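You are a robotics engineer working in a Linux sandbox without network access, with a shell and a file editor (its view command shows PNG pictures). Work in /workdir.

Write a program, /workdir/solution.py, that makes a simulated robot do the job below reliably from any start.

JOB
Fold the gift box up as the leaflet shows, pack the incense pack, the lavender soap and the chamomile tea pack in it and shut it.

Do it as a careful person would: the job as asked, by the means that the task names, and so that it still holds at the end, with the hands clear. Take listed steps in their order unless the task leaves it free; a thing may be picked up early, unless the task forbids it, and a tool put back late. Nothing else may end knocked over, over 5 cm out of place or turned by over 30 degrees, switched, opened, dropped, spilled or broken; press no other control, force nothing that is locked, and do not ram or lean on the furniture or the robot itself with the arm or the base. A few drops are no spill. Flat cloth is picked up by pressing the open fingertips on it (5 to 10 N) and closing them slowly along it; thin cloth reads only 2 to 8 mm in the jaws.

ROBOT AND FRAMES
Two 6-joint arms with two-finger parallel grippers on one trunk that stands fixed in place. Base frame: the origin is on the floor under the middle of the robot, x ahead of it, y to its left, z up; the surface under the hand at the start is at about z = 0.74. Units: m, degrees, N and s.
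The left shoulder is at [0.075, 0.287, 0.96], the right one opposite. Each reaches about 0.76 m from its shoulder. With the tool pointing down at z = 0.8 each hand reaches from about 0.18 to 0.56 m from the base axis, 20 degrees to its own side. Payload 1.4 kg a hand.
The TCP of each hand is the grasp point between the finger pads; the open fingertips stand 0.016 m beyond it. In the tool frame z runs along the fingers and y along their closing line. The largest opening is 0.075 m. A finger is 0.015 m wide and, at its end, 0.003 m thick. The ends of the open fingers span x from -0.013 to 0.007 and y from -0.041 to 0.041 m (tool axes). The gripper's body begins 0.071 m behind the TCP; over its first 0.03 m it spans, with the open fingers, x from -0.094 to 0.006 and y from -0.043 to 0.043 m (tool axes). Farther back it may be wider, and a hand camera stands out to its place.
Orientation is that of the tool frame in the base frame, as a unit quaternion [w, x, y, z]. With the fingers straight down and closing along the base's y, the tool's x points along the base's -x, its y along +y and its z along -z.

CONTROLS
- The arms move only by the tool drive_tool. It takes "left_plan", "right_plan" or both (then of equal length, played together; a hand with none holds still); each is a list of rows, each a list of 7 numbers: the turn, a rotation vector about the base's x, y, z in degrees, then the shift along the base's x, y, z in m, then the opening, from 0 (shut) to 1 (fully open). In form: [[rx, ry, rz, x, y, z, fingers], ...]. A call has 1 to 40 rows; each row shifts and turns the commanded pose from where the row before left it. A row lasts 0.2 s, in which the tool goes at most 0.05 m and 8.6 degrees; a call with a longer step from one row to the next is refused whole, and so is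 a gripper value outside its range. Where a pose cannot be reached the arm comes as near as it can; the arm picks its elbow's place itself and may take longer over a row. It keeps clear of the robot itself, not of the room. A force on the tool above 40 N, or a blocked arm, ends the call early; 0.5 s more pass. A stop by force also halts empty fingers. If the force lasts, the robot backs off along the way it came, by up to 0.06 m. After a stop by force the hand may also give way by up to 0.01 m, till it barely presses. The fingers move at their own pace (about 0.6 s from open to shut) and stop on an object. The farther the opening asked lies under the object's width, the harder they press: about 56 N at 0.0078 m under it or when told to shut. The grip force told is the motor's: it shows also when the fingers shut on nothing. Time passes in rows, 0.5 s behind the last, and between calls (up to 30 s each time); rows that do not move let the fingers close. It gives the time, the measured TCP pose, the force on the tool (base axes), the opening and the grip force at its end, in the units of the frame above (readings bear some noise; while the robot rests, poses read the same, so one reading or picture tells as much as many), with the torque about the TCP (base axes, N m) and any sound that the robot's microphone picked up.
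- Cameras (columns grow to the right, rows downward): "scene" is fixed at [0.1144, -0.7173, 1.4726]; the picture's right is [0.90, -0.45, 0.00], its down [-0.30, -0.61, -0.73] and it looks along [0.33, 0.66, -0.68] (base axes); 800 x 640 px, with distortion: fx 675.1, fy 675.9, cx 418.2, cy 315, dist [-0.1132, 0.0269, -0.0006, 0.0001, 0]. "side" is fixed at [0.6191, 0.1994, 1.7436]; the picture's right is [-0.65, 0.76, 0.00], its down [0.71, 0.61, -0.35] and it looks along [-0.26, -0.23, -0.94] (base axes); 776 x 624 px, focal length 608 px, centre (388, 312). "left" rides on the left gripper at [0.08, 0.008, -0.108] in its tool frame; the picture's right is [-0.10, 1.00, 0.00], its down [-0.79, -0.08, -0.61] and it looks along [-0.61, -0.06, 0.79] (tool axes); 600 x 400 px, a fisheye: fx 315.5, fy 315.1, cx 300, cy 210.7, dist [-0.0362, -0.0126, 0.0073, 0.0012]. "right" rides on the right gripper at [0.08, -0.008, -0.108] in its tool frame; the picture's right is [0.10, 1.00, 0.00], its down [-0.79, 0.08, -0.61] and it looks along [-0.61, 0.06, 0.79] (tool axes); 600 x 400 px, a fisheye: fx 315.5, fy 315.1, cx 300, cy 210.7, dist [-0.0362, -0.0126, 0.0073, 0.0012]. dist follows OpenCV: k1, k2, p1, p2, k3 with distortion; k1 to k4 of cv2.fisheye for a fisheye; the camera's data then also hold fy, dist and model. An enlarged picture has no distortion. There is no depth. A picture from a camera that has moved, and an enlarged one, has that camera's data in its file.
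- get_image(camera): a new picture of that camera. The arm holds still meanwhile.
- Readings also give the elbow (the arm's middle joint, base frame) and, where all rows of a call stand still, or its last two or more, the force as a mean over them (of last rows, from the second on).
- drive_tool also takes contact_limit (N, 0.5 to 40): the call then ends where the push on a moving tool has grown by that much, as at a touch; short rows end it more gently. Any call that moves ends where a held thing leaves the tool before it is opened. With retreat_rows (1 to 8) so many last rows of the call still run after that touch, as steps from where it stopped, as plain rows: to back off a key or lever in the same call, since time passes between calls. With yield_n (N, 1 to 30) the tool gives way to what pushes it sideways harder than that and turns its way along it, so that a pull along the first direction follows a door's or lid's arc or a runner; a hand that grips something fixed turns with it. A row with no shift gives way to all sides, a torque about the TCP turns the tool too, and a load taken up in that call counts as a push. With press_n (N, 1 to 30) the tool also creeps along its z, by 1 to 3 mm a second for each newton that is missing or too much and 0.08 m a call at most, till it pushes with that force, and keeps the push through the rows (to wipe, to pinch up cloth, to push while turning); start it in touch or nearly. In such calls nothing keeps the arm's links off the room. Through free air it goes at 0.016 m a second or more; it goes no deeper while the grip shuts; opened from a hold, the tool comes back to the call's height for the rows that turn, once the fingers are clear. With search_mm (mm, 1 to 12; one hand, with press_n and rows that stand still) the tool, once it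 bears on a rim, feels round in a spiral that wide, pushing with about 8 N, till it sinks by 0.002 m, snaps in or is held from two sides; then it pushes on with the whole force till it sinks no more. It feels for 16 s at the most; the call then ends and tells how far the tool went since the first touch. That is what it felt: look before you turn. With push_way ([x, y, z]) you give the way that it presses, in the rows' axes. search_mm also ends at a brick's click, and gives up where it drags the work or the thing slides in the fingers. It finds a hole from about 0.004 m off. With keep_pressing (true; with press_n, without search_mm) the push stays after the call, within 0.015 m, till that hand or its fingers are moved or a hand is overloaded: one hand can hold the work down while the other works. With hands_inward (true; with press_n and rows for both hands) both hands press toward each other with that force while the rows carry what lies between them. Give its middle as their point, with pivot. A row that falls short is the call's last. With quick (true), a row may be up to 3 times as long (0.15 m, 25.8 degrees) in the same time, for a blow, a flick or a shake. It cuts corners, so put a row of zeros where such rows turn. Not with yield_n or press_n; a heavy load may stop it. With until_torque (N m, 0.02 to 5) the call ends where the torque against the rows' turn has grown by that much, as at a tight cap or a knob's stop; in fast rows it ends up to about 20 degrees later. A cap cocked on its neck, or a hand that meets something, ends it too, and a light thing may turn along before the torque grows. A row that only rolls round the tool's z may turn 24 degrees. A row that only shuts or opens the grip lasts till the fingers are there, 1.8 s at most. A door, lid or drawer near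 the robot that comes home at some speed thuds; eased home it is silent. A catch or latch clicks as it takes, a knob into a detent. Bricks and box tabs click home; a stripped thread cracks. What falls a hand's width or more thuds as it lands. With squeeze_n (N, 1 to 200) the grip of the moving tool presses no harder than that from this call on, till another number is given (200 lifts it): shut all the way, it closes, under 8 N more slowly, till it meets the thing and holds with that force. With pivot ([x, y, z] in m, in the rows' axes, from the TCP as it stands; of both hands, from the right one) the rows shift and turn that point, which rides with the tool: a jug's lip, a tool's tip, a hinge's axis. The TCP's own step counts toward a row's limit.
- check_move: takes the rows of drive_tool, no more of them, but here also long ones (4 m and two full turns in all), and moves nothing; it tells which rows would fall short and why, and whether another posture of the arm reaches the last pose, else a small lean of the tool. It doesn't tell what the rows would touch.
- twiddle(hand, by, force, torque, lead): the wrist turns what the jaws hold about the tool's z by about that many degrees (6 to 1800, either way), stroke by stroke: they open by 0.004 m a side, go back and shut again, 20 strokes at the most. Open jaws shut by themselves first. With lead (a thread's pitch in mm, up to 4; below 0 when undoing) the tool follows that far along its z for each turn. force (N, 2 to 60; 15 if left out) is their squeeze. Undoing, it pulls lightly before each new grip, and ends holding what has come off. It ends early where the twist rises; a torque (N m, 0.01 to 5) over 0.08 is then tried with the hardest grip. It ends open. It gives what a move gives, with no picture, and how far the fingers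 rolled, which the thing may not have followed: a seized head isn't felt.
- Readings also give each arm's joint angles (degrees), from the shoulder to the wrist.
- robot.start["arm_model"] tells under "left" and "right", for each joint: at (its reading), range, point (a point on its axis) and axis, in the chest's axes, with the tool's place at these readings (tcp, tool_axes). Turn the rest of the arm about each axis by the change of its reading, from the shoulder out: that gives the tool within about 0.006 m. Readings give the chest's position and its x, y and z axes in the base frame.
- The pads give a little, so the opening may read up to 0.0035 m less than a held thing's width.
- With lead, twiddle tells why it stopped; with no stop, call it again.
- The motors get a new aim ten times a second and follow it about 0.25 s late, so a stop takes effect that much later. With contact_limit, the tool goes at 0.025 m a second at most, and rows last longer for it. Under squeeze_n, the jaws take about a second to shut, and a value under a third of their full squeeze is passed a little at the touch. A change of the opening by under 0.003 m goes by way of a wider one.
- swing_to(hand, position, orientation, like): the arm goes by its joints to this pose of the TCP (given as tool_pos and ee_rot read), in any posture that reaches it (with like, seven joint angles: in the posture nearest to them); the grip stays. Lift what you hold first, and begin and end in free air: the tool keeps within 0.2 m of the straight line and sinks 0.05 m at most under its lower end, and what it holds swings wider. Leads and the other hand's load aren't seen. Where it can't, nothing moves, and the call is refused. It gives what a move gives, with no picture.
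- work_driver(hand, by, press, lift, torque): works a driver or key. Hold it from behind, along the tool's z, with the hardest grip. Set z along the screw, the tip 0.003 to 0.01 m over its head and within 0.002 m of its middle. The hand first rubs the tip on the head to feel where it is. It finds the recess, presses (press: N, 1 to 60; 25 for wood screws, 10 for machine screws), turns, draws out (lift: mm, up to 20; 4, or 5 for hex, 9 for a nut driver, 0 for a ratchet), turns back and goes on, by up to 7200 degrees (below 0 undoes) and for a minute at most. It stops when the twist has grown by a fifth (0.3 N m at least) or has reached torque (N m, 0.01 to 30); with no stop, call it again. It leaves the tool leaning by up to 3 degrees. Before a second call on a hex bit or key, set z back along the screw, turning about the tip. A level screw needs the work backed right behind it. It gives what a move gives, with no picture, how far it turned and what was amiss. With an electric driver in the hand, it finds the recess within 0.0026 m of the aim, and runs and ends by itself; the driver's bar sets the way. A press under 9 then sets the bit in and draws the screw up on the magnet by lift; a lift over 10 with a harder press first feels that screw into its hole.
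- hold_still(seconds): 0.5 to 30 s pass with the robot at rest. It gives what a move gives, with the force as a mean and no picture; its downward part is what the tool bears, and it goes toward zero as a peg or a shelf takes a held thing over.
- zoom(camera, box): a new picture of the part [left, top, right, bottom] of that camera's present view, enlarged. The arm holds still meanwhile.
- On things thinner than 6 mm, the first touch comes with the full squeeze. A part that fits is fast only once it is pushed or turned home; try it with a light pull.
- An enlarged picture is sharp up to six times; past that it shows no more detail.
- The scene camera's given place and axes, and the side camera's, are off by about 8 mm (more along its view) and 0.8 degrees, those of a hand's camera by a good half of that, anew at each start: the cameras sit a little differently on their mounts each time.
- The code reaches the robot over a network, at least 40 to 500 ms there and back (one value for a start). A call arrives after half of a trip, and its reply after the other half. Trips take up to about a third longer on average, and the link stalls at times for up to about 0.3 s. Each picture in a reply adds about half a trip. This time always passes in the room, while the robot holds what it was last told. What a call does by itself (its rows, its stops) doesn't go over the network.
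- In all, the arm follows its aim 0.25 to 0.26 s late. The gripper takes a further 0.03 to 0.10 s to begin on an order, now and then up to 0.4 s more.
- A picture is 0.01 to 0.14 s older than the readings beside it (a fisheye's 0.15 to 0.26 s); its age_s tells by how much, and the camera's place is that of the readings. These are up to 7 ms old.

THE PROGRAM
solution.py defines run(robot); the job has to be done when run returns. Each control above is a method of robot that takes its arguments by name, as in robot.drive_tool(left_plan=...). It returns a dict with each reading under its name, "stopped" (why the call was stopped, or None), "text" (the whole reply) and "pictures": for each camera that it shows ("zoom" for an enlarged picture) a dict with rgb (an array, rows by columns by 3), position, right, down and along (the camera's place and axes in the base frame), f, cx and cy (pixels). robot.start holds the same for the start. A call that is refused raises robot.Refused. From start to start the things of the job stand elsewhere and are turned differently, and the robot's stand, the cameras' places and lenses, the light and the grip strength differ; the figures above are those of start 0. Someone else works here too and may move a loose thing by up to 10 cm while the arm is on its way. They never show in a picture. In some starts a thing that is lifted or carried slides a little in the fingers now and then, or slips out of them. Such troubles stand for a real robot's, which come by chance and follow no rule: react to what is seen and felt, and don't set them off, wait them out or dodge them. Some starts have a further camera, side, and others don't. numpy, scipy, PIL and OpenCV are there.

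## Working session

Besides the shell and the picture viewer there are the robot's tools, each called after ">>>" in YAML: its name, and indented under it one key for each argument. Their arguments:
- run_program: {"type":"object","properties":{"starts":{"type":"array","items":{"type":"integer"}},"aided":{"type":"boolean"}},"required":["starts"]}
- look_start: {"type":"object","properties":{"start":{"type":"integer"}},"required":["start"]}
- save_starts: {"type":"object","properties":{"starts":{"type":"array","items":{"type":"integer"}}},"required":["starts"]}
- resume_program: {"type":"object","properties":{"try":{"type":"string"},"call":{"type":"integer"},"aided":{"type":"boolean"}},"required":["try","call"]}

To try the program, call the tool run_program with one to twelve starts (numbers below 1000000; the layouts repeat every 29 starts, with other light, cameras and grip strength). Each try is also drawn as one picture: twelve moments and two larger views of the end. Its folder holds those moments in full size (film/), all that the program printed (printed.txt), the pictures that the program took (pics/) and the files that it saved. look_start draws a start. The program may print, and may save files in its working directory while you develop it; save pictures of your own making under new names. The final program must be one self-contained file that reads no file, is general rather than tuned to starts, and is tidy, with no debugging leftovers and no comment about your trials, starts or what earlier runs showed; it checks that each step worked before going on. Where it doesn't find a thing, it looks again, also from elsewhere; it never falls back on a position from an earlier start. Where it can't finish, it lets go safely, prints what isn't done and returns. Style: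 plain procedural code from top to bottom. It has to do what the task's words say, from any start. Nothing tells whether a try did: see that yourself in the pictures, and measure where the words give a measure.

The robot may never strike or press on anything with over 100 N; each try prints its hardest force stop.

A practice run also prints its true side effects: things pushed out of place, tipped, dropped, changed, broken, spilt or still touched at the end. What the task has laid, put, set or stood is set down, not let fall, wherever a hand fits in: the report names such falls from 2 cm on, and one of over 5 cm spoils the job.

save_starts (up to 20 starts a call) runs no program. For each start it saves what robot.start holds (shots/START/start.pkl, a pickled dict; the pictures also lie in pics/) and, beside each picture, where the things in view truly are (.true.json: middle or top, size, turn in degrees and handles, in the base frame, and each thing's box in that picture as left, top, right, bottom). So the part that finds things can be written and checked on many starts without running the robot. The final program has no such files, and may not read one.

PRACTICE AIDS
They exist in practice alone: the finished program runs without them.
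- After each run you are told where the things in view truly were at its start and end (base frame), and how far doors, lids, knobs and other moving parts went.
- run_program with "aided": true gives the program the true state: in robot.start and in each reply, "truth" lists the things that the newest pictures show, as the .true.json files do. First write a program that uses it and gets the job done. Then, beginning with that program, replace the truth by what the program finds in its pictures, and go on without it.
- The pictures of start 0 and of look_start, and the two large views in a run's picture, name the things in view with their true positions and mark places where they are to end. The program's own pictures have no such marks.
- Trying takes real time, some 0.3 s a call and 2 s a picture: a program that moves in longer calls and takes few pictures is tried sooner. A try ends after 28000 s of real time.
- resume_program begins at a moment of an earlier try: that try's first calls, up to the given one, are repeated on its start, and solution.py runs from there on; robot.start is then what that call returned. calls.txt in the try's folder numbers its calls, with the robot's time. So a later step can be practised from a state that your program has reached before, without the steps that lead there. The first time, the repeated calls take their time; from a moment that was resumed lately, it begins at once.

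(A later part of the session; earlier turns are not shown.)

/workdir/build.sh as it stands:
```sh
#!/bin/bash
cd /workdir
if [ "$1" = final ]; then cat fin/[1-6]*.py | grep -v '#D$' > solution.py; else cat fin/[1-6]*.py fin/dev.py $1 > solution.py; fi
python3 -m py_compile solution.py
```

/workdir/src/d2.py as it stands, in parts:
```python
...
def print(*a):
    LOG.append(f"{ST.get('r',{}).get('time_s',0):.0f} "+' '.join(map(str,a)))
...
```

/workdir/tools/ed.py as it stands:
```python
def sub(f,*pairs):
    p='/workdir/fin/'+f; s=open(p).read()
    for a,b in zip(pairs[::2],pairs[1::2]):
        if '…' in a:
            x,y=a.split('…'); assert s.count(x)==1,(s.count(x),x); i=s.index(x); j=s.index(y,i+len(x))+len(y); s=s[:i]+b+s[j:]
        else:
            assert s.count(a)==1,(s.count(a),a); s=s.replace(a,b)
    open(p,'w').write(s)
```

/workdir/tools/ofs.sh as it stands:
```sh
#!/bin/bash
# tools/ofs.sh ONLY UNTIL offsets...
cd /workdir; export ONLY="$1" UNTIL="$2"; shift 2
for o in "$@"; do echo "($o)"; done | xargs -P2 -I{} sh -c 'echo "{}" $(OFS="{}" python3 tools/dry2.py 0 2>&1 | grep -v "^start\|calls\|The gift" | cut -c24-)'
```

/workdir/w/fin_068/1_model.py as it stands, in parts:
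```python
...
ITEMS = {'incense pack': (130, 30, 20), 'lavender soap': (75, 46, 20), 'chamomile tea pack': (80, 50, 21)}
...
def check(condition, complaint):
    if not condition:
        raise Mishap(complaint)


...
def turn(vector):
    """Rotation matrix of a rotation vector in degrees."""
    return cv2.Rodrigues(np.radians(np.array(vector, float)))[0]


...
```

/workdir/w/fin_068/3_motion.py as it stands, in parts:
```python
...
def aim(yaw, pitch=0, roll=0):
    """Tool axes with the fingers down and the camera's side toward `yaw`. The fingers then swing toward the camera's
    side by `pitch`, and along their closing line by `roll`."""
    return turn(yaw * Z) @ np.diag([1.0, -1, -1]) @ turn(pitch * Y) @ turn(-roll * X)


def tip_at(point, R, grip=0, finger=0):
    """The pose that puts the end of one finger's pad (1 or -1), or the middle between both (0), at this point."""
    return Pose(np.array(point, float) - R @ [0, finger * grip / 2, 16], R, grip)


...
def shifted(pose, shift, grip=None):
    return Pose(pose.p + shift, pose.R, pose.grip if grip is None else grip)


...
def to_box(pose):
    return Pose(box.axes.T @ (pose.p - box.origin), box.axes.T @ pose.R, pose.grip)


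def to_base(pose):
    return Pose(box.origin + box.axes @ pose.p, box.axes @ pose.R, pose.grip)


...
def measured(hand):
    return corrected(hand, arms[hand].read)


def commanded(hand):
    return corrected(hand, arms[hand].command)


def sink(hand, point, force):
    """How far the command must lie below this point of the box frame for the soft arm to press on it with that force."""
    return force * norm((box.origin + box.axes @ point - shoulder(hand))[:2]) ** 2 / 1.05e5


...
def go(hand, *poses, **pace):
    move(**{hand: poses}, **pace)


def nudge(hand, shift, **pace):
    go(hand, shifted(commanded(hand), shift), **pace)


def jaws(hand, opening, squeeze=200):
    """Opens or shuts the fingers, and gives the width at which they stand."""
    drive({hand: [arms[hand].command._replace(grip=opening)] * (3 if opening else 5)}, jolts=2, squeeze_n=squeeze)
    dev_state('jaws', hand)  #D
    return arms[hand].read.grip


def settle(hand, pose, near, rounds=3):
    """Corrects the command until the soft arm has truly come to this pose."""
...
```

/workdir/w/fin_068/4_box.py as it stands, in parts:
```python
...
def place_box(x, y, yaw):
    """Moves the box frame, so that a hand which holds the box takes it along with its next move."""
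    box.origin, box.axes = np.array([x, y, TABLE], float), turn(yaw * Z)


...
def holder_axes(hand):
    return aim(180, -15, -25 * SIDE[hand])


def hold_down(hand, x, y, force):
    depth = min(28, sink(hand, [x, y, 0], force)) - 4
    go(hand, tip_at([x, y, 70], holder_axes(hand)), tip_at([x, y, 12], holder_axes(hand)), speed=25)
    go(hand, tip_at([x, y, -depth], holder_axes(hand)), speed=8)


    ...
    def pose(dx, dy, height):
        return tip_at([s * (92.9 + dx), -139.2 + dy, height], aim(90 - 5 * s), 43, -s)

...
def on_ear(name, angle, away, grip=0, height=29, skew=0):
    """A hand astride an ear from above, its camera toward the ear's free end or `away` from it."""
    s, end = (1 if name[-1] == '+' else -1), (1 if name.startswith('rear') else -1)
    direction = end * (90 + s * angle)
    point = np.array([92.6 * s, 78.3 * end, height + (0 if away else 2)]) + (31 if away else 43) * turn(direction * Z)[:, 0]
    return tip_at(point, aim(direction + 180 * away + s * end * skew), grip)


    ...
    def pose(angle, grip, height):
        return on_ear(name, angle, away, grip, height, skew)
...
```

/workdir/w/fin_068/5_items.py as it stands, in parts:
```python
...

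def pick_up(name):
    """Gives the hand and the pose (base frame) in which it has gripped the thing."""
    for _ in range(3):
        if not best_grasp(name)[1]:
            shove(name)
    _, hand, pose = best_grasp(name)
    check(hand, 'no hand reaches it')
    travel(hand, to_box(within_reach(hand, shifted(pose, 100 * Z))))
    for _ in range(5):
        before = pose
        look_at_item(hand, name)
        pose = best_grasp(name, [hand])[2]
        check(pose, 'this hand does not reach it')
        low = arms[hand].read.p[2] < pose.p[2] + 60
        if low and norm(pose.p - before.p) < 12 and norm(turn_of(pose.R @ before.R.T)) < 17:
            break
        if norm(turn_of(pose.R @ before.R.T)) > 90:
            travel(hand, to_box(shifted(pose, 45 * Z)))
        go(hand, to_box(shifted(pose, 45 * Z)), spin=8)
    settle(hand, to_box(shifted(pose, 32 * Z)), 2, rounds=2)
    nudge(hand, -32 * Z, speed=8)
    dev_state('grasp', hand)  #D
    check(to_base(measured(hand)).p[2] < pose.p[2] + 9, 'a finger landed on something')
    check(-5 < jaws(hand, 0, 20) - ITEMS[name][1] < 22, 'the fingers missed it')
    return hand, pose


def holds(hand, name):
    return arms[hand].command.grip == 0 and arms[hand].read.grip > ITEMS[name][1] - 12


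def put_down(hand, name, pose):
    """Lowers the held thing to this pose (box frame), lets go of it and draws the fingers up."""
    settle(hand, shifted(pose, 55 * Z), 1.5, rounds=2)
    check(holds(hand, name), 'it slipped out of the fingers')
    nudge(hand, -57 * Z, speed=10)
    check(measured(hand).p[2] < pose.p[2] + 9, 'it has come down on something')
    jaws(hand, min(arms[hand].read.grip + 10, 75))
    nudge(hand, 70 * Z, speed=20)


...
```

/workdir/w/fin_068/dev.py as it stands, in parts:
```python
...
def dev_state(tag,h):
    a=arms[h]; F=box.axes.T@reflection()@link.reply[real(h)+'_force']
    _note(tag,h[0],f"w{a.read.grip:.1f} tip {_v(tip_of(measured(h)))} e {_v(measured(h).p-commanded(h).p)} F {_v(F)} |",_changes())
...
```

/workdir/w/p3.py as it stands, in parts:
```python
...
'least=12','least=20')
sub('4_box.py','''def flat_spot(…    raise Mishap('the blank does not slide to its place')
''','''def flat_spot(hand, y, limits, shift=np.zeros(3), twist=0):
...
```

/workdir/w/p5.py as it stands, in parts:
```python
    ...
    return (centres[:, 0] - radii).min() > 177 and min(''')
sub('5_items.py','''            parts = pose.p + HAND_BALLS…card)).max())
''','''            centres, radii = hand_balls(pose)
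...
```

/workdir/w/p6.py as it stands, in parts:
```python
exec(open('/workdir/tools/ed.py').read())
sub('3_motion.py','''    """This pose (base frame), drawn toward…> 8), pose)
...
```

View /workdir/v/a.jpg

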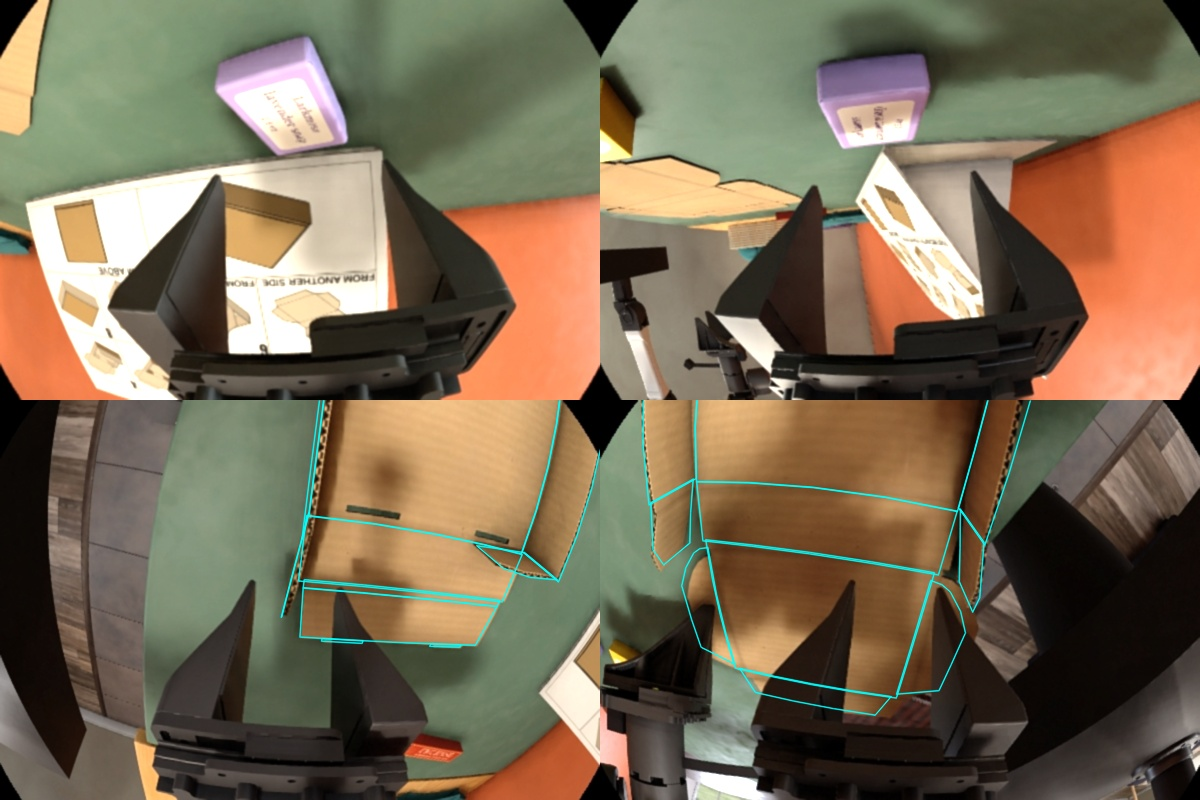

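```bash
cd /workdir; tools/ofs.sh "ears" "front wall" 0,0,0 15,-15,0 -15,15,8 0,-20,-5 2>&1 | cut -c1-200; cat > w/e.py <<'E'
exec(open('tools/ed.py').read())
sub('4_box.py',"aim(direction + 180 * away + s * end * skew), grip)","aim(direction + 180 * away + s * end * skew, 0 if away else -10), grip)",
'''    depth = min(28, sink(hand, [x, y, 0], force)) - 4
…speed=8)
''','''    give = min(28, sink(hand, [x, y, 0], force))
    go(hand, tip_at([x, y, 70], holder_axes(hand)), tip_at([x, y, 12], holder_axes(hand)), speed=25)
    go(hand, tip_at([x, y, 4 - give], holder_axes(hand)), speed=8)
    for _ in range(2):
        dev_state(f'hold {give:.0f}', hand)  #D
        lack = give - (measured(hand).p - commanded(hand).p)[2]
        if lack > 2:
            nudge(hand, -lack * Z, speed=6)
''')
sub('5_items.py','''def pick_up(name):''','''def lower(hand, pose, height):
    """Brings the hand down on this pose (box frame) from that height, and tells whether it has got there. Far out,
    friction holds the arm back by a centimetre."""
    settle(hand, shifted(pose, height * Z), 1.5, rounds=2)
    nudge(hand, -height * Z, speed=9)
    for _ in range(2):
        short = (measured(hand).p - pose.p)[2]
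        if short > 2.5 and short + (measured(hand).p - commanded(hand).p)[2] < sink(hand, pose.p, 9):
            nudge(hand, -short * Z, speed=5)
    dev_state('lowered', hand)  #D
    return (measured(hand).p - pose.p)[2] < 9


def pick_up(name):''',
'''    settle(hand, to_box(shifted(pose, 32 * Z)), 2, rounds=2)
…    return hand, pose
''','''    check(lower(hand, to_box(pose), 32), 'a finger landed on something')
    check(-5 < jaws(hand, 0, 20) - ITEMS[name][1] < 22, 'the fingers missed it')
    return hand, shifted(pose, (to_base(measured(hand)).p - pose.p) * Z)
''',
'''    settle(hand, shifted(pose, 55 * Z), 1.5, rounds=2)
…'it has come down on something')
''','''    check(holds(hand, name), 'it slipped out of the fingers')
    check(lower(hand, shifted(pose, -Z), 56), 'it has come down on something')
''')
E
python3 w/e.py;  tools/ofs.sh "ears" "front wall" 0,0,0 15,-15,0 -15,15,8 0,-20,-5 2>&1 | cut -c1-200
```

```text
(0,0,0) (10, 'l', 'fold_ears/fold_ear') (26, 'fold_ears/fold_ear') (50,)
(15,-15,0) (-14, 'l', 'fold_ears/fold_ear') (33, 'fold_ears/fold_ear') (50,)
(-15,15,8) (2, 'l', 'fold_ears/fold_ear') (-8, 'fold_ears/fold_ear') (50,)
(0,-20,-5) (-16, 'l', 'fold_ears/fold_ear') (30, 'fold_ears/fold_ear') (50,)
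(15,-15,0) (-21, 'l', 'fold_ears/fold_ear') (33, 'fold_ears/fold_ear') (50,)
(0,0,0) (6, 'l', 'fold_ears/fold_ear') (26, 'fold_ears/fold_ear') (50,)
(-15,15,8) (-2, 'l', 'fold_ears/fold_ear') (-8, 'fold_ears/fold_ear') (50,)
(0,-20,-5) (-21, 'l', 'fold_ears/fold_ear') (30, 'fold_ears/fold_ear') (50,)
```

```bash
cd /workdir; cat > w/t25.py <<'E'
import sys,glob
sys.path.insert(0,'/workdir/tools')
from col import aik
exec(''.join(l for f in sorted(glob.glob('/workdir/fin/[1-6]*.py')) for l in open(f) if not l.rstrip().endswith('#D')))
def q(h,pose):
    p=to_base(pose); qq,m=aik(h,p.p/1000,p.R); return qq.round().astype(int).tolist(),round(m)
E
cat > w/t26.py <<'E'
exec(open('w/t25.py').read())
for pl in ((381,-105,11),(396,-120,11)):
  place_box(*pl); print(pl)
  for a,z in ((-13,75),(-13,31),(40,31),(85,31),(120,31),(149,31),(85,60),(85,72)):
    d=90+a; pt=np.array([92.6,78.3,z])+43*turn(d*Z)[:,0]
    print(a,z,*[q('left',tip_at(pt,aim(d,p))) for p in (0,-10,8)])
E
python3 w/t26.py
```

```text
(381, -105, 11)
-13 75 ([38, 62, 45, 73, 90, -54], 15) ([35, 53, 61, 61, 82, -57], 27) ([40, 78, 14, 93, 96, -51], -12)
-13 31 ([38, 64, 51, 65, 90, -54], 23) ([35, 56, 65, 53, 82, -57], 35) ([40, 74, 32, 78, 96, -51], 7)
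40 31 ([38, 64, 51, 65, 90, -1], 23) ([38, 51, 74, 44, 90, -1], 44) ([38, 84, 14, 91, 90, -1], -19)
85 31 ([38, 64, 51, 65, 90, 44], 23) ([41, 54, 68, 50, 97, 46], 38) ([36, 78, 24, 83, 85, 42], -1)
120 31 ([38, 64, 51, 65, 90, 79], 23) ([42, 61, 55, 62, 100, 82], 26) ([35, 67, 46, 68, 82, 76], 20)
149 31 ([38, 64, 52, 65, 90, 108], 10) ([41, 70, 38, 76, 99, 112], 6) ([35, 61, 58, 58, 82, 105], 13)
85 60 ([38, 62, 47, 70, 90, 44], 18) ([41, 52, 66, 55, 97, 46], 33) ([36, 80, 14, 92, 85, 42], -14)
85 72 ([38, 62, 45, 73, 90, 44], 15) ([41, 51, 64, 57, 97, 46], 31) ([36, 79, 14, 93, 85, 42], -16)
(396, -120, 11)
-13 75 ([38, 78, 14, 89, 90, -54], -13) ([35, 60, 48, 67, 82, -56], 21) ([41, 79, 14, 92, 96, -51], -33)
-13 31 ([38, 74, 32, 75, 90, -54], 6) ([35, 62, 54, 59, 82, -56], 28) ([41, 84, 14, 88, 96, -51], -26)
40 31 ([38, 74, 31, 75, 90, -1], 5) ([38, 56, 65, 49, 90, -1], 39) ([38, 84, 14, 90, 90, -1], -40)
85 31 ([38, 74, 31, 75, 90, 44], 6) ([41, 60, 57, 56, 97, 46], 31) ([36, 84, 14, 88, 85, 42], -31)
120 31 ([38, 73, 32, 74, 90, 79], 6) ([42, 69, 39, 70, 100, 83], 13) ([36, 83, 14, 85, 82, 76], -12)
149 31 ([38, 73, 33, 74, 90, 108], 7) ([41, 82, 14, 88, 99, 112], -21) ([36, 68, 44, 65, 82, 106], 12)
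85 60 ([38, 75, 22, 83, 90, 44], -3) ([41, 58, 54, 61, 97, 46], 27) ([36, 81, 14, 92, 85, 42], -35)
85 72 ([38, 78, 14, 88, 90, 44], -13) ([41, 58, 52, 63, 97, 46], 25) ([36, 79, 14, 93, 85, 42], -37)
```

```bash
cd /workdir; cat > w/e.py <<'E'
exec(open('tools/ed.py').read())
sub('4_box.py',"aim(direction + 180 * away + s * end * skew, 0 if away else -10), grip)","aim(direction + 180 * away + s * end * skew, 0 if away else (29 - height) / 4), grip)")
E
python3 w/e.py;  tools/ofs.sh "ears" "front wall" 0,0,0 15,-15,0 -15,15,8 0,-20,-5 2>&1 | cut -c1-200; grep -h "dwell" runs/068_start*/log.txt | grep -o "\(side\|ear\|rear\|wing\)[+-]1[0-9][0-9]\|flap1[0-9][0-9]" | sort | tr '\n' ' '; echo; for s in 2 6 14 15 16 17 18 19; do grep -c "^[0-9]* height" runs/068_start$s/log.txt; grep -h "seat\|stroke\|heard" runs/068_start$s/log.txt | cut -c1-70 | tr '\n' ';'; echo; done
```

```text
(15,-15,0) (4, 'l', 'fold_ears/fold_ear') (33, 'fold_ears/fold_ear') (50,)
(0,0,0) (10, 'l', 'fold_ears/fold_ear') (26, 'fold_ears/fold_ear') (50,)
(-15,15,8) (2, 'l', 'fold_ears/fold_ear') (-8, 'fold_ears/fold_ear') (50,)
(0,-20,-5) (1, 'l', 'fold_ears/fold_ear') (30, 'fold_ears/fold_ear') (50,)
ear+147 ear+148 ear+148 ear+149 ear+149 ear+149 ear+149 ear+150 ear-137 ear-147 ear-148 ear-148 ear-149 ear-150 ear-150 ear-151 flap108 flap123 flap124 flap125 flap125 flap127 flap127 flap128 rear+148 rear+148 rear+149 rear+149 rear+150 rear+150 rear+150 rear+152 rear-147 rear-148 rear-148 rear-148 rear-148 rear-148 rear-149 rear-150 side+143 side+148 side+149 side+149 side+149 side+150 side+152 side+153 side-144 side-145 side-146 side-146 side-146 side-146 side-146 side-148 wing+152 wing+153 wing+154 wing+154 wing+154 wing+154 wing+154 wing+155 wing-148 wing-150 wing-150 wing-152 wing-153 wing-153 wing-153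 wing-154 
4
645 stroke r w8.9 tip -2,-79,11 e -2,0,26 F -5,0,15 | top78 inner103;645 >> heard: click, click;
5
702 >> heard: click, click;705 stroke r w8.8 tip 1,-78,7 e 1,1,22 F -4,-1,13 | top80 inner100;
3
642 >> heard: click, click;646 stroke r w9.2 tip -2,-77,6 e -2,1,21 F -3,-1,12 | top80 inner101;
3
653 stroke r w9.2 tip -1,-78,5 e -1,0,17 F -4,0,10 | ;665 >> heard: click, click;667 seat r w0.1 tip 1,-76,50 e -1,1,11 F -1,0,7 | top81 inner98;
3
690 >> heard: click, click;693 stroke r w9.3 tip 2,-78,5 e 3,0,19 F -3,0,13 | top80 inner100;
3
746 >> heard: click, click;749 stroke r w9.4 tip -5,-80,5 e -4,-2,18 F -3,1,12 | ;
3
674 >> heard: click, click;676 stroke r w9.0 tip -1,-78,11 e -1,0,23 F -3,1,14 | top81 inner100;
3
686 >> heard: click, click;689 stroke r w9.1 tip -3,-79,9 e -3,-1,23 F -5,-1,14 | inner100 top81;
```

```bash
cd /workdir; python3 tools/dry2.py 17 > w/dry_n.txt 2>&1; grep -v "table -[0-9] \|table [0-9] \|  put \|  way" w/dry_n.txt | cut -c1-170; ./build.sh; cat > tools/S <<'E'
#!/bin/bash
# tools/S RUN : mishaps and warnings of a run
cd /workdir; for f in runs/$1_start*/log.txt; do echo "-- $(dirname $f | cut -d_ -f2) $(tail -1 $f | cut -c1-20)"; grep -n '!!\|leant\|thud\|limit\|blocked' $f | cut -c1-110 | head -${2:-8}; done
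E
chmod +x tools/S
```

```text
start 17
  1 /11 find_blank/survey/ask  joints (2, 'right', 0, [27, 15, 80, 86, 90, 20])
  262 /2 pack/carry_in/ask  box 14 ('item', 'rear-', 'right', 0)
The gift box is folded, packed and shut.
  calls 317 rows 3376
```

>>> run_program:
  starts: [29,30,32,33,34,36,37,38,39,40,41,42]
  aided: true

```text
start 29: the program ran to its end; ended at 187 s after 106 calls; force stops 0; side effects: none; picture: runs/069_start29/film.png
truly, at the start (base frame, m): gift box middle [0.364, -0.056, 0.741], turned 33.0 degrees; incense pack middle [0.469, -0.406, 0.75], turned 24.0 degrees; gift box inside top [0.363, -0.055, 0.743], turned 33.0 degrees; lavender soap middle [0.507, 0.303, 0.75], turned 108.0 degrees; chamomile tea pack middle [0.577, 0.122, 0.75], turned -52.0 degrees; gift box left side middle [0.267, -0.119, 0.741], turned to 0.0 degrees (shut 90.0, open 0.0); gift box left front ear middle [0.325, -0.209, 0.741], turned to -0.0 degrees (shut 90.0, open 0.0); gift box front wall middle [0.421, -0.145, 0.741], turned to -0.0 degrees (shut 90.0, open 0.0); gift box left back ear middle [0.21, -0.03, 0.741], turned to 0.0 degrees (shut 90.0, open 0.0); gift box wall top middle [0.436, -0.168, 0.741], turned to -0.0 degrees (shut 90.0, open 0.0); gift box inner wall middle [0.451, -0.191, 0.741], turned to 0.0 degrees (shut 90.0, open 0.0); gift box back wall middle [0.306, 0.033, 0.741], turned to -0.0 degrees (shut 90.0, open 0.0); gift box right side middle [0.461, 0.007, 0.741], turned to 0.0 degrees (shut 90.0, open 0.0); gift box right front ear middle [0.519, -0.084, 0.741], turned to -0.0 degrees (shut 90.0, open 0.0); gift box left lid wing middle [0.162, 0.063, 0.741], turned to 0.0 degrees (shut 90.0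, open 0.0); gift box right back ear middle [0.404, 0.095, 0.741], turned to 0.0 degrees (shut 90.0, open 0.0)
truly, at the end (base frame, m): gift box middle [0.364, -0.056, 0.741], turned 33.0 degrees; incense pack middle [0.469, -0.406, 0.75], turned 24.0 degrees; gift box inside top [0.363, -0.055, 0.743], turned 33.0 degrees; lavender soap middle [0.507, 0.303, 0.75], turned 108.0 degrees; chamomile tea pack middle [0.577, 0.122, 0.75], turned -52.0 degrees; gift box left front ear middle [0.325, -0.209, 0.741], turned to -0.0 degrees (shut 90.0, open 0.0); gift box right lid wing middle [0.339, 0.177, 0.741], turned to 0.0 degrees (shut 90.0, open 0.0); gift box lid flap middle [0.2, 0.198, 0.741], turned to 0.0 degrees (shut 90.0, open 0.0); gift box inner wall middle [0.451, -0.191, 0.741], turned to 0.0 degrees (shut 90.0, open 0.0); gift box left side middle [0.267, -0.119, 0.741], turned to 0.0 degrees (shut 90.0, open 0.0); gift box wall top middle [0.436, -0.168, 0.741], turned to -0.0 degrees (shut 90.0, open 0.0); gift box lid middle [0.252, 0.117, 0.741], turned to 0.0 degrees (shut 90.0, open 0.0); gift box front wall middle [0.421, -0.145, 0.741], turned to -0.0 degrees (shut 90.0, open 0.0); gift box right back ear middle [0.404, 0.095, 0.741], turned to 0.0 degrees (shut 90.0, open 0.0); gift box left lid wing middle [0.162, 0.063, 0.741], turned to 0.0 degrees (shut 90.0, open 0.0); gift box back wall middle [0.306, 0.033, 0.741], turned to -0.0 degrees (shut 90.0, open 0.0)
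truly, parts that move: gift box left side turns from 90 (shut) to 0 (open) degrees: 0 at the start, 0 to 0 on the way, 0 at the end; gift box left front ear turns from 90 (shut) to 0 (open) degrees: -0 at the start, -0 to -0 on the way, -0 at the end; gift box front wall turns from 90 (shut) to 0 (open) degrees: -0 at the start, -0 to -0 on the way, -0 at the end; gift box left back ear turns from 90 (shut) to 0 (open) degrees: 0 at the start, 0 to 0 on the way, 0 at the end; gift box wall top turns from 90 (shut) to 0 (open) degrees: -0 at the start, -0 to -0 on the way, -0 at the end; gift box inner wall turns from 90 (shut) to 0 (open) degrees: 0 at the start, 0 to 0 on the way, 0 at the end; gift box back wall turns from 90 (shut) to 0 (open) degrees: -0 at the start, -0 to -0 on the way, -0 at the end; gift box right side turns from 90 (shut) to 0 (open) degrees: 0 at the start, 0 to 0 on the way, 0 at the end
find the blank: the blank has moved meanwhile
find the blank: the box is not as it was thought to be
find the blank: the box is not as it was thought to be
find the blank: the box is not as it was thought to be
Not done: find the blank; clear the incense pack out of the way; clear the lavender soap out of the way; clear the chamomile tea pack out of the way; fold the far side up; fold the near side up; fold the ears in; fold and lock the front wall; raise the back wall; fold the near wing; fold the far wing; fold the flap; set the box down for packing; pack the incense pack; pack the lavender soap; pack the chamomile tea pack; shut the lid

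start 30: the program ran to its end; ended at 248 s after 124 calls; force stops 0; side effects: none; picture: runs/069_start30/film.png
truly, at the start (base frame, m): gift box middle [0.319, -0.168, 0.741], turned 20.0 degrees; incense pack middle [0.575, -0.393, 0.75], turned 175.0 degrees; gift box inside top [0.318, -0.167, 0.743], turned 20.0 degrees; lavender soap middle [0.322, 0.242, 0.75], turned -42.0 degrees; chamomile tea pack middle [0.468, 0.146, 0.75], turned 41.0 degrees; gift box lid middle [0.247, 0.025, 0.741], turned to 0.0 degrees (shut 90.0, open 0.0); gift box front wall middle [0.356, -0.267, 0.741], turned to -0.0 degrees (shut 90.0, open 0.0); gift box wall top middle [0.365, -0.293, 0.741], turned to -0.0 degrees (shut 90.0, open 0.0); gift box inner wall middle [0.375, -0.318, 0.741], turned to 0.0 degrees (shut 90.0, open 0.0); gift box right lid wing middle [0.345, 0.065, 0.741], turned to 0.0 degrees (shut 90.0, open 0.0); gift box back wall middle [0.282, -0.069, 0.741], turned to -0.0 degrees (shut 90.0, open 0.0); gift box lid flap middle [0.214, 0.115, 0.741], turned to 0.0 degrees (shut 90.0, open 0.0); gift box left front ear middle [0.248, -0.309, 0.741], turned to -0.0 degrees (shut 90.0, open 0.0); gift box right front ear middle [0.465, -0.229, 0.741], turned to -0.0 degrees (shut 90.0, open 0.0); gift box left lid wing middle [0.147, -0.008, 0.741], turned to 0.0 degrees (shut 90.0, open 0.0); gift box right back ear middle [0.391, -0.029, 0.741], turned to 0.0 degrees (shut 90.0, open 0.0)
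truly, at the end (base frame, m): gift box middle [0.319, -0.168, 0.741], turned 20.0 degrees; incense pack middle [0.575, -0.393, 0.75], turned 175.0 degrees; gift box inside top [0.318, -0.167, 0.743], turned 20.0 degrees; lavender soap middle [0.345, 0.371, 0.75], turned 14.0 degrees; chamomile tea pack middle [0.468, 0.146, 0.75], turned 41.0 degrees; gift box left front ear middle [0.248, -0.309, 0.741], turned to -0.0 degrees (shut 90.0, open 0.0); gift box wall top middle [0.365, -0.293, 0.741], turned to -0.0 degrees (shut 90.0, open 0.0); gift box inner wall middle [0.375, -0.318, 0.741], turned to 0.0 degrees (shut 90.0, open 0.0); gift box front wall middle [0.356, -0.267, 0.741], turned to -0.0 degrees (shut 90.0, open 0.0); gift box left side middle [0.21, -0.208, 0.741], turned to 0.0 degrees (shut 90.0, open 0.0); gift box right front ear middle [0.465, -0.229, 0.741], turned to -0.0 degrees (shut 90.0, open 0.0); gift box lid flap middle [0.214, 0.115, 0.741], turned to 0.0 degrees (shut 90.0, open 0.0); gift box right side middle [0.427, -0.128, 0.741], turned to 0.0 degrees (shut 90.0, open 0.0); gift box left back ear middle [0.174, -0.11, 0.741], turned to 0.0 degrees (shut 90.0, open 0.0); gift box back wall middle [0.282, -0.069, 0.741], turned to -0.0 degrees (shut 90.0, open 0.0); gift box right lid wing middle [0.345, 0.065, 0.741], turned to 0.0 degrees (shut 90.0, open 0.0)
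truly, parts that move: gift box lid turns from 90 (shut) to 0 (open) degrees: 0 at the start, 0 to 0 on the way, 0 at the end; gift box front wall turns from 90 (shut) to 0 (open) degrees: -0 at the start, -0 to -0 on the way, -0 at the end; gift box wall top turns from 90 (shut) to 0 (open) degrees: -0 at the start, -0 to -0 on the way, -0 at the end; gift box inner wall turns from 90 (shut) to 0 (open) degrees: 0 at the start, 0 to 0 on the way, 0 at the end; gift box right lid wing turns from 90 (shut) to 0 (open) degrees: 0 at the start, 0 to 0 on the way, 0 at the end; gift box back wall turns from 90 (shut) to 0 (open) degrees: -0 at the start, -0 to -0 on the way, -0 at the end; gift box lid flap turns from 90 (shut) to 0 (open) degrees: 0 at the start, 0 to 0 on the way, 0 at the end; gift box left front ear turns from 90 (shut) to 0 (open) degrees: -0 at the start, -0 to -0 on the way, -0 at the end
clear the chamomile tea pack out of the way: it is not to be seen
clear the chamomile tea pack out of the way: it is not to be seen
clear the chamomile tea pack out of the way: it is not to be seen
clear the chamomile tea pack out of the way: it is not to be seen
Not done: clear the chamomile tea pack out of the way; fold the far side up; fold the near side up; fold the ears in; fold and lock the front wall; raise the back wall; fold the near wing; fold the far wing; fold the flap; set the box down for packing; pack the incense pack; pack the lavender soap; pack the chamomile tea pack; shut the lid

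start 32: the program ran to its end; ended at 1161 s after 519 calls; force stops 0; side effects: none; picture: runs/069_start32/film.png
truly, at the start (base frame, m): gift box middle [0.325, -0.016, 0.741], turned -16.0 degrees; incense pack middle [0.434, -0.3, 0.75], turned 123.0 degrees; gift box inside top [0.325, -0.014, 0.743], turned -16.0 degrees; lavender soap middle [0.629, 0.373, 0.75], turned 83.0 degrees; chamomile tea pack middle [0.529, 0.24, 0.75], turned -53.0 degrees; gift box lid middle [0.382, 0.182, 0.741], turned to 0.0 degrees (shut 90.0, open 0.0); gift box left lid wing middle [0.281, 0.214, 0.741], turned to 0.0 degrees (shut 90.0, open 0.0); gift box back wall middle [0.354, 0.086, 0.741], turned to -0.0 degrees (shut 90.0, open 0.0); gift box lid flap middle [0.408, 0.275, 0.741], turned to 0.0 degrees (shut 90.0, open 0.0); gift box left back ear middle [0.243, 0.117, 0.741], turned to 0.0 degrees (shut 90.0, open 0.0); gift box front wall middle [0.295, -0.118, 0.741], turned to -0.0 degrees (shut 90.0, open 0.0); gift box right lid wing middle [0.484, 0.156, 0.741], turned to 0.0 degrees (shut 90.0, open 0.0); gift box wall top middle [0.288, -0.144, 0.741], turned to -0.0 degrees (shut 90.0, open 0.0); gift box left front ear middle [0.184, -0.087, 0.741], turned to -0.0 degrees (shut 90.0, open 0.0); gift box inner wall middle [0.28, -0.17, 0.741], turned to 0.0 degrees (shut 90.0, open 0.0); gift box left side middle [0.214, 0.016, 0.741], turned to 0.0 degrees (shut 90.0, open 0.0)
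truly, at the end (base frame, m): gift box middle [0.384, -0.045, 0.741], turned 10.0 degrees; incense pack middle [0.375, 0.008, 0.753], turned -170.0 degrees; gift box inside top [0.383, -0.043, 0.743], turned 10.0 degrees; lavender soap middle [0.424, -0.05, 0.753], turned -80.0 degrees; gift box left front ear middle [0.335, -0.133, 0.766], turned to 89.6 degrees (shut 90.0, open 0.0); gift box wall top middle [0.397, -0.122, 0.79], turned to 80.3 degrees (shut 90.0, open 0.0); gift box front wall middle [0.397, -0.125, 0.766], turned to 89.5 degrees (shut 90.0, open 0.0); gift box inner wall middle [0.396, -0.118, 0.767], turned to 98.7 degrees (shut 90.0, open 0.0); gift box lid flap middle [0.395, -0.114, 0.764], turned to 85.1 degrees (shut 90.0, open 0.0); gift box left side middle [0.293, -0.06, 0.766], turned to 89.9 degrees (shut 90.0, open 0.0); gift box left lid wing middle [0.296, -0.055, 0.768], turned to 88.0 degrees (shut 90.0, open 0.0); gift box lid middle [0.382, -0.038, 0.787], turned to 94.6 degrees (shut 90.0, open 0.0); gift box back wall middle [0.37, 0.037, 0.766], turned to 87.5 degrees (shut 90.0, open 0.0); gift box left back ear middle [0.307, 0.022, 0.765], turned to 89.4 degrees (shut 90.0, open 0.0); gift box right back ear middle [0.434, 0.044, 0.766], turned to 89.4 degrees (shut 90.0, open 0.0); teal t-shirt middle [0.309, -0.672, 0.789]
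truly, parts that move: gift box lid turns from 90 (shut) to 0 (open) degrees: 0 at the start, -0.8 to 94.6 on the way, 94.6 at the end; gift box left lid wing turns from 90 (shut) to 0 (open) degrees: 0 at the start, 0 to 149.7 on the way, 88 at the end; gift box back wall turns from 90 (shut) to 0 (open) degrees: -0 at the start, -2.1 to 90.5 on the way, 87.5 at the end; gift box lid flap turns from 90 (shut) to 0 (open) degrees: 0 at the start, -20.3 to 124.1 on the way, 85.1 at the end; gift box left back ear turns from 90 (shut) to 0 (open) degrees: 0 at the start, -26.3 to 149.3 on the way, 89.4 at the end; gift box front wall turns from 90 (shut) to 0 (open) degrees: -0 at the start, -2.7 to 90.7 on the way, 89.5 at the end; gift box right lid wing turns from 90 (shut) to 0 (open) degrees: 0 at the start, 0 to 153.7 on the way, 88.6 at the end; gift box wall top turns from 90 (shut) to 0 (open) degrees: -0 at the start, -0.3 to 98.1 on the way, 80.3 at the end
The gift box is folded, packed and shut.

start 33: the program ran to its end; ended at 1096 s after 525 calls; force stops 0; side effects: none; picture: runs/069_start33/film.png
truly, at the start (base frame, m): gift box middle [0.412, -0.119, 0.741], turned -22.0 degrees; incense pack middle [0.607, -0.142, 0.75], turned 90.0 degrees; gift box inside top [0.412, -0.117, 0.743], turned -22.0 degrees; lavender soap middle [0.522, 0.397, 0.75], turned 76.0 degrees; chamomile tea pack middle [0.395, 0.322, 0.75], turned 87.0 degrees; gift box left lid wing middle [0.393, 0.115, 0.741], turned to 0.0 degrees (shut 90.0, open 0.0); gift box left back ear middle [0.344, 0.022, 0.741], turned to 0.0 degrees (shut 90.0, open 0.0); gift box inner wall middle [0.352, -0.267, 0.741], turned to 0.0 degrees (shut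 90.0, open 0.0); gift box lid middle [0.489, 0.073, 0.741], turned to 0.0 degrees (shut 90.0, open 0.0); gift box wall top middle [0.362, -0.242, 0.741], turned to -0.0 degrees (shut 90.0, open 0.0); gift box lid flap middle [0.525, 0.162, 0.741], turned to 0.0 degrees (shut 90.0, open 0.0); gift box left side middle [0.304, -0.075, 0.741], turned to 0.0 degrees (shut 90.0, open 0.0); gift box back wall middle [0.451, -0.021, 0.741], turned to -0.0 degrees (shut 90.0, open 0.0); gift box front wall middle [0.372, -0.217, 0.741], turned to -0.0 degrees (shut 90.0, open 0.0); teal t-shirt middle [0.409, -0.722, 0.789]; gift box left front ear middle [0.264, -0.175, 0.741], turned to -0.0 degrees (shut 90.0, open 0.0)
truly, at the end (base frame, m): gift box middle [0.379, -0.044, 0.741], turned 11.0 degrees; incense pack middle [0.366, 0.008, 0.753], turned 10.0 degrees; gift box inside top [0.379, -0.042, 0.743], turned 11.0 degrees; lavender soap middle [0.42, -0.051, 0.753], turned -79.0 degrees; gift box left front ear middle [0.333, -0.133, 0.766], turned to 89.6 degrees (shut 90.0, open 0.0); gift box wall top middle [0.394, -0.121, 0.79], turned to 81.7 degrees (shut 90.0, open 0.0); gift box front wall middle [0.395, -0.124, 0.766], turned to 89.5 degrees (shut 90.0, open 0.0); gift box inner wall middle [0.393, -0.117, 0.767], turned to 97.4 degrees (shut 90.0, open 0.0); gift box lid flap middle [0.393, -0.113, 0.763], turned to 84.8 degrees (shut 90.0, open 0.0); gift box left side middle [0.289, -0.061, 0.766], turned to 89.8 degrees (shut 90.0, open 0.0); gift box left lid wing middle [0.293, -0.056, 0.768], turned to 89.1 degrees (shut 90.0, open 0.0); gift box right front ear middle [0.455, -0.109, 0.766], turned to 89.6 degrees (shut 90.0, open 0.0); gift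 box lid middle [0.378, -0.037, 0.786], turned to 94.9 degrees (shut 90.0, open 0.0); gift box back wall middle [0.363, 0.037, 0.766], turned to 87.5 degrees (shut 90.0, open 0.0); gift box left back ear middle [0.301, 0.021, 0.766], turned to 89.4 degrees (shut 90.0, open 0.0); gift box right back ear middle [0.428, 0.045, 0.766], turned to 89.4 degrees (shut 90.0, open 0.0)
truly, parts that move: gift box left lid wing turns from 90 (shut) to 0 (open) degrees: 0 at the start, 0 to 153.7 on the way, 89.1 at the end; gift box left back ear turns from 90 (shut) to 0 (open) degrees: 0 at the start, -31.1 to 148.4 on the way, 89.4 at the end; gift box inner wall turns from 90 (shut) to 0 (open) degrees: 0 at the start, 0 to 108.2 on the way, 97.4 at the end; gift box lid turns from 90 (shut) to 0 (open) degrees: 0 at the start, -0.9 to 94.9 on the way, 94.9 at the end; gift box wall top turns from 90 (shut) to 0 (open) degrees: -0 at the start, -0 to 98 on the way, 81.7 at the end; gift box lid flap turns from 90 (shut) to 0 (open) degrees: 0 at the start, -16.9 to 119 on the way, 84.8 at the end; gift box left side turns from 90 (shut) to 0 (open) degrees: 0 at the start, 0 to 148.8 on the way, 89.8 at the end; gift box back wall turns from 90 (shut) to 0 (open) degrees: -0 at the start, -1.6 to 90.5 on the way, 87.5 at the end
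The gift box is folded, packed and shut.

start 34: the program ran to its end; ended at 1022 s after 472 calls; force stops 0; side effects: none; picture: runs/069_start34/film.png
truly, at the start (base frame, m): gift box middle [0.361, -0.039, 0.741], turned 6.0 degrees; incense pack middle [0.547, -0.284, 0.75], turned -116.0 degrees; gift box inside top [0.361, -0.037, 0.743], turned 6.0 degrees; lavender soap middle [0.608, 0.24, 0.75], turned -173.0 degrees; chamomile tea pack middle [0.499, 0.307, 0.75], turned -33.0 degrees; gift box lid flap middle [0.331, 0.262, 0.741], turned to 0.0 degrees (shut 90.0, open 0.0); teal t-shirt middle [0.409, -0.722, 0.789]; gift box inner wall middle [0.377, -0.198, 0.741], turned to 0.0 degrees (shut 90.0, open 0.0); gift box left front ear middle [0.257, -0.157, 0.741], turned to -0.0 degrees (shut 90.0, open 0.0); gift box wall top middle [0.374, -0.172, 0.741], turned to -0.0 degrees (shut 90.0, open 0.0); rope basket middle [0.417, -0.745, 0.78], turned -90.0 degrees; gift box front wall middle [0.371, -0.144, 0.741], turned to -0.0 degrees (shut 90.0, open 0.0); gift box lid middle [0.34, 0.166, 0.741], turned to 0.0 degrees (shut 90.0, open 0.0); gift box right lid wing middle [0.445, 0.18, 0.741], turned to 0.0 degrees (shut 90.0, open 0.0); gift box left lid wing middle [0.235, 0.159, 0.741], turned to 0.0 degrees (shut 90.0, open 0.0)
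truly, at the end (base frame, m): gift box middle [0.383, -0.047, 0.741], turned 9.0 degrees; incense pack middle [0.377, 0.009, 0.753], turned -171.0 degrees; gift box inside top [0.382, -0.045, 0.743], turned 9.0 degrees; lavender soap middle [0.421, -0.055, 0.753], turned 99.0 degrees; chamomile tea pack middle [0.348, -0.065, 0.753], turned -81.0 degrees; gift box left front ear middle [0.334, -0.134, 0.766], turned to 89.6 degrees (shut 90.0, open 0.0); gift box wall top middle [0.395, -0.124, 0.79], turned to 79.8 degrees (shut 90.0, open 0.0); gift box front wall middle [0.396, -0.128, 0.766], turned to 89.5 degrees (shut 90.0, open 0.0); gift box inner wall middle [0.395, -0.121, 0.767], turned to 99.3 degrees (shut 90.0, open 0.0); gift box lid flap middle [0.394, -0.116, 0.765], turned to 85.3 degrees (shut 90.0, open 0.0); gift box left side middle [0.292, -0.062, 0.766], turned to 89.8 degrees (shut 90.0, open 0.0); gift box left lid wing middle [0.295, -0.057, 0.768], turned to 87.8 degrees (shut 90.0, open 0.0); gift box right front ear middle [0.457, -0.114, 0.766], turned to 89.6 degrees (shut 90.0, open 0.0); gift box lid middle [0.382, -0.04, 0.787], turned to 94.4 degrees (shut 90.0, open 0.0); gift box back wall middle [0.369, 0.035, 0.766], turned to 87.5 degrees (shut 90.0, open 0.0); gift box left back ear middle [0.306, 0.02, 0.766], turned to 89.4 degrees (shut 90.0, open 0.0)
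truly, parts that move: gift box lid flap turns from 90 (shut) to 0 (open) degrees: 0 at the start, -20 to 125.7 on the way, 85.3 at the end; gift box inner wall turns from 90 (shut) to 0 (open) degrees: 0 at the start, 0 to 110.4 on the way, 99.3 at the end; gift box left front ear turns from 90 (shut) to 0 (open) degrees: -0 at the start, -23.6 to 149 on the way, 89.6 at the end; gift box wall top turns from 90 (shut) to 0 (open) degrees: -0 at the start, -0.1 to 98 on the way, 79.8 at the end; gift box front wall turns from 90 (shut) to 0 (open) degrees: -0 at the start, -3 to 90.7 on the way, 89.5 at the end; gift box lid turns from 90 (shut) to 0 (open) degrees: 0 at the start, -0.9 to 94.4 on the way, 94.4 at the end; gift box right lid wing turns from 90 (shut) to 0 (open) degrees: 0 at the start, 0 to 154.7 on the way, 89.5 at the end; gift box left lid wing turns from 90 (shut) to 0 (open) degrees: 0 at the start, -1.8 to 148.3 on the way, 87.8 at the end
The gift box is folded, packed and shut.

start 36: the program ran to its end; ended at 1054 s after 506 calls; force stops 0; side effects: none; picture: runs/069_start36/film.png
truly, at the start (base frame, m): gift box middle [0.43, -0.194, 0.741], turned 16.0 degrees; incense pack middle [0.512, -0.454, 0.75], turned 154.0 degrees; gift box inside top [0.429, -0.192, 0.743], turned 16.0 degrees; lavender soap middle [0.605, 0.142, 0.75], turned -29.0 degrees; chamomile tea pack middle [0.438, 0.267, 0.75], turned 171.0 degrees; gift box left side middle [0.319, -0.227, 0.741], turned to 0.0 degrees (shut 90.0, open 0.0); gift box left front ear middle [0.349, -0.33, 0.741], turned to -0.0 degrees (shut 90.0, open 0.0); gift box left back ear middle [0.289, -0.126, 0.741], turned to 0.0 degrees (shut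 90.0, open 0.0); gift box front wall middle [0.46, -0.296, 0.741], turned to -0.0 degrees (shut 90.0, open 0.0); gift box wall top middle [0.467, -0.322, 0.741], turned to -0.0 degrees (shut 90.0, open 0.0); gift box back wall middle [0.4, -0.093, 0.741], turned to -0.0 degrees (shut 90.0, open 0.0); gift box inner wall middle [0.475, -0.348, 0.741], turned to 0.0 degrees (shut 90.0, open 0.0); gift box left lid wing middle [0.27, -0.023, 0.741], turned to 0.0 degrees (shut 90.0, open 0.0); gift box right side middle [0.541, -0.161, 0.741], turned to 0.0 degrees (shut 90.0, open 0.0); gift box lid middle [0.372, 0.004, 0.741], turned to 0.0 degrees (shut 90.0, open 0.0); gift box right front ear middle [0.571, -0.265, 0.741], turned to -0.0 degrees (shut 90.0, open 0.0)
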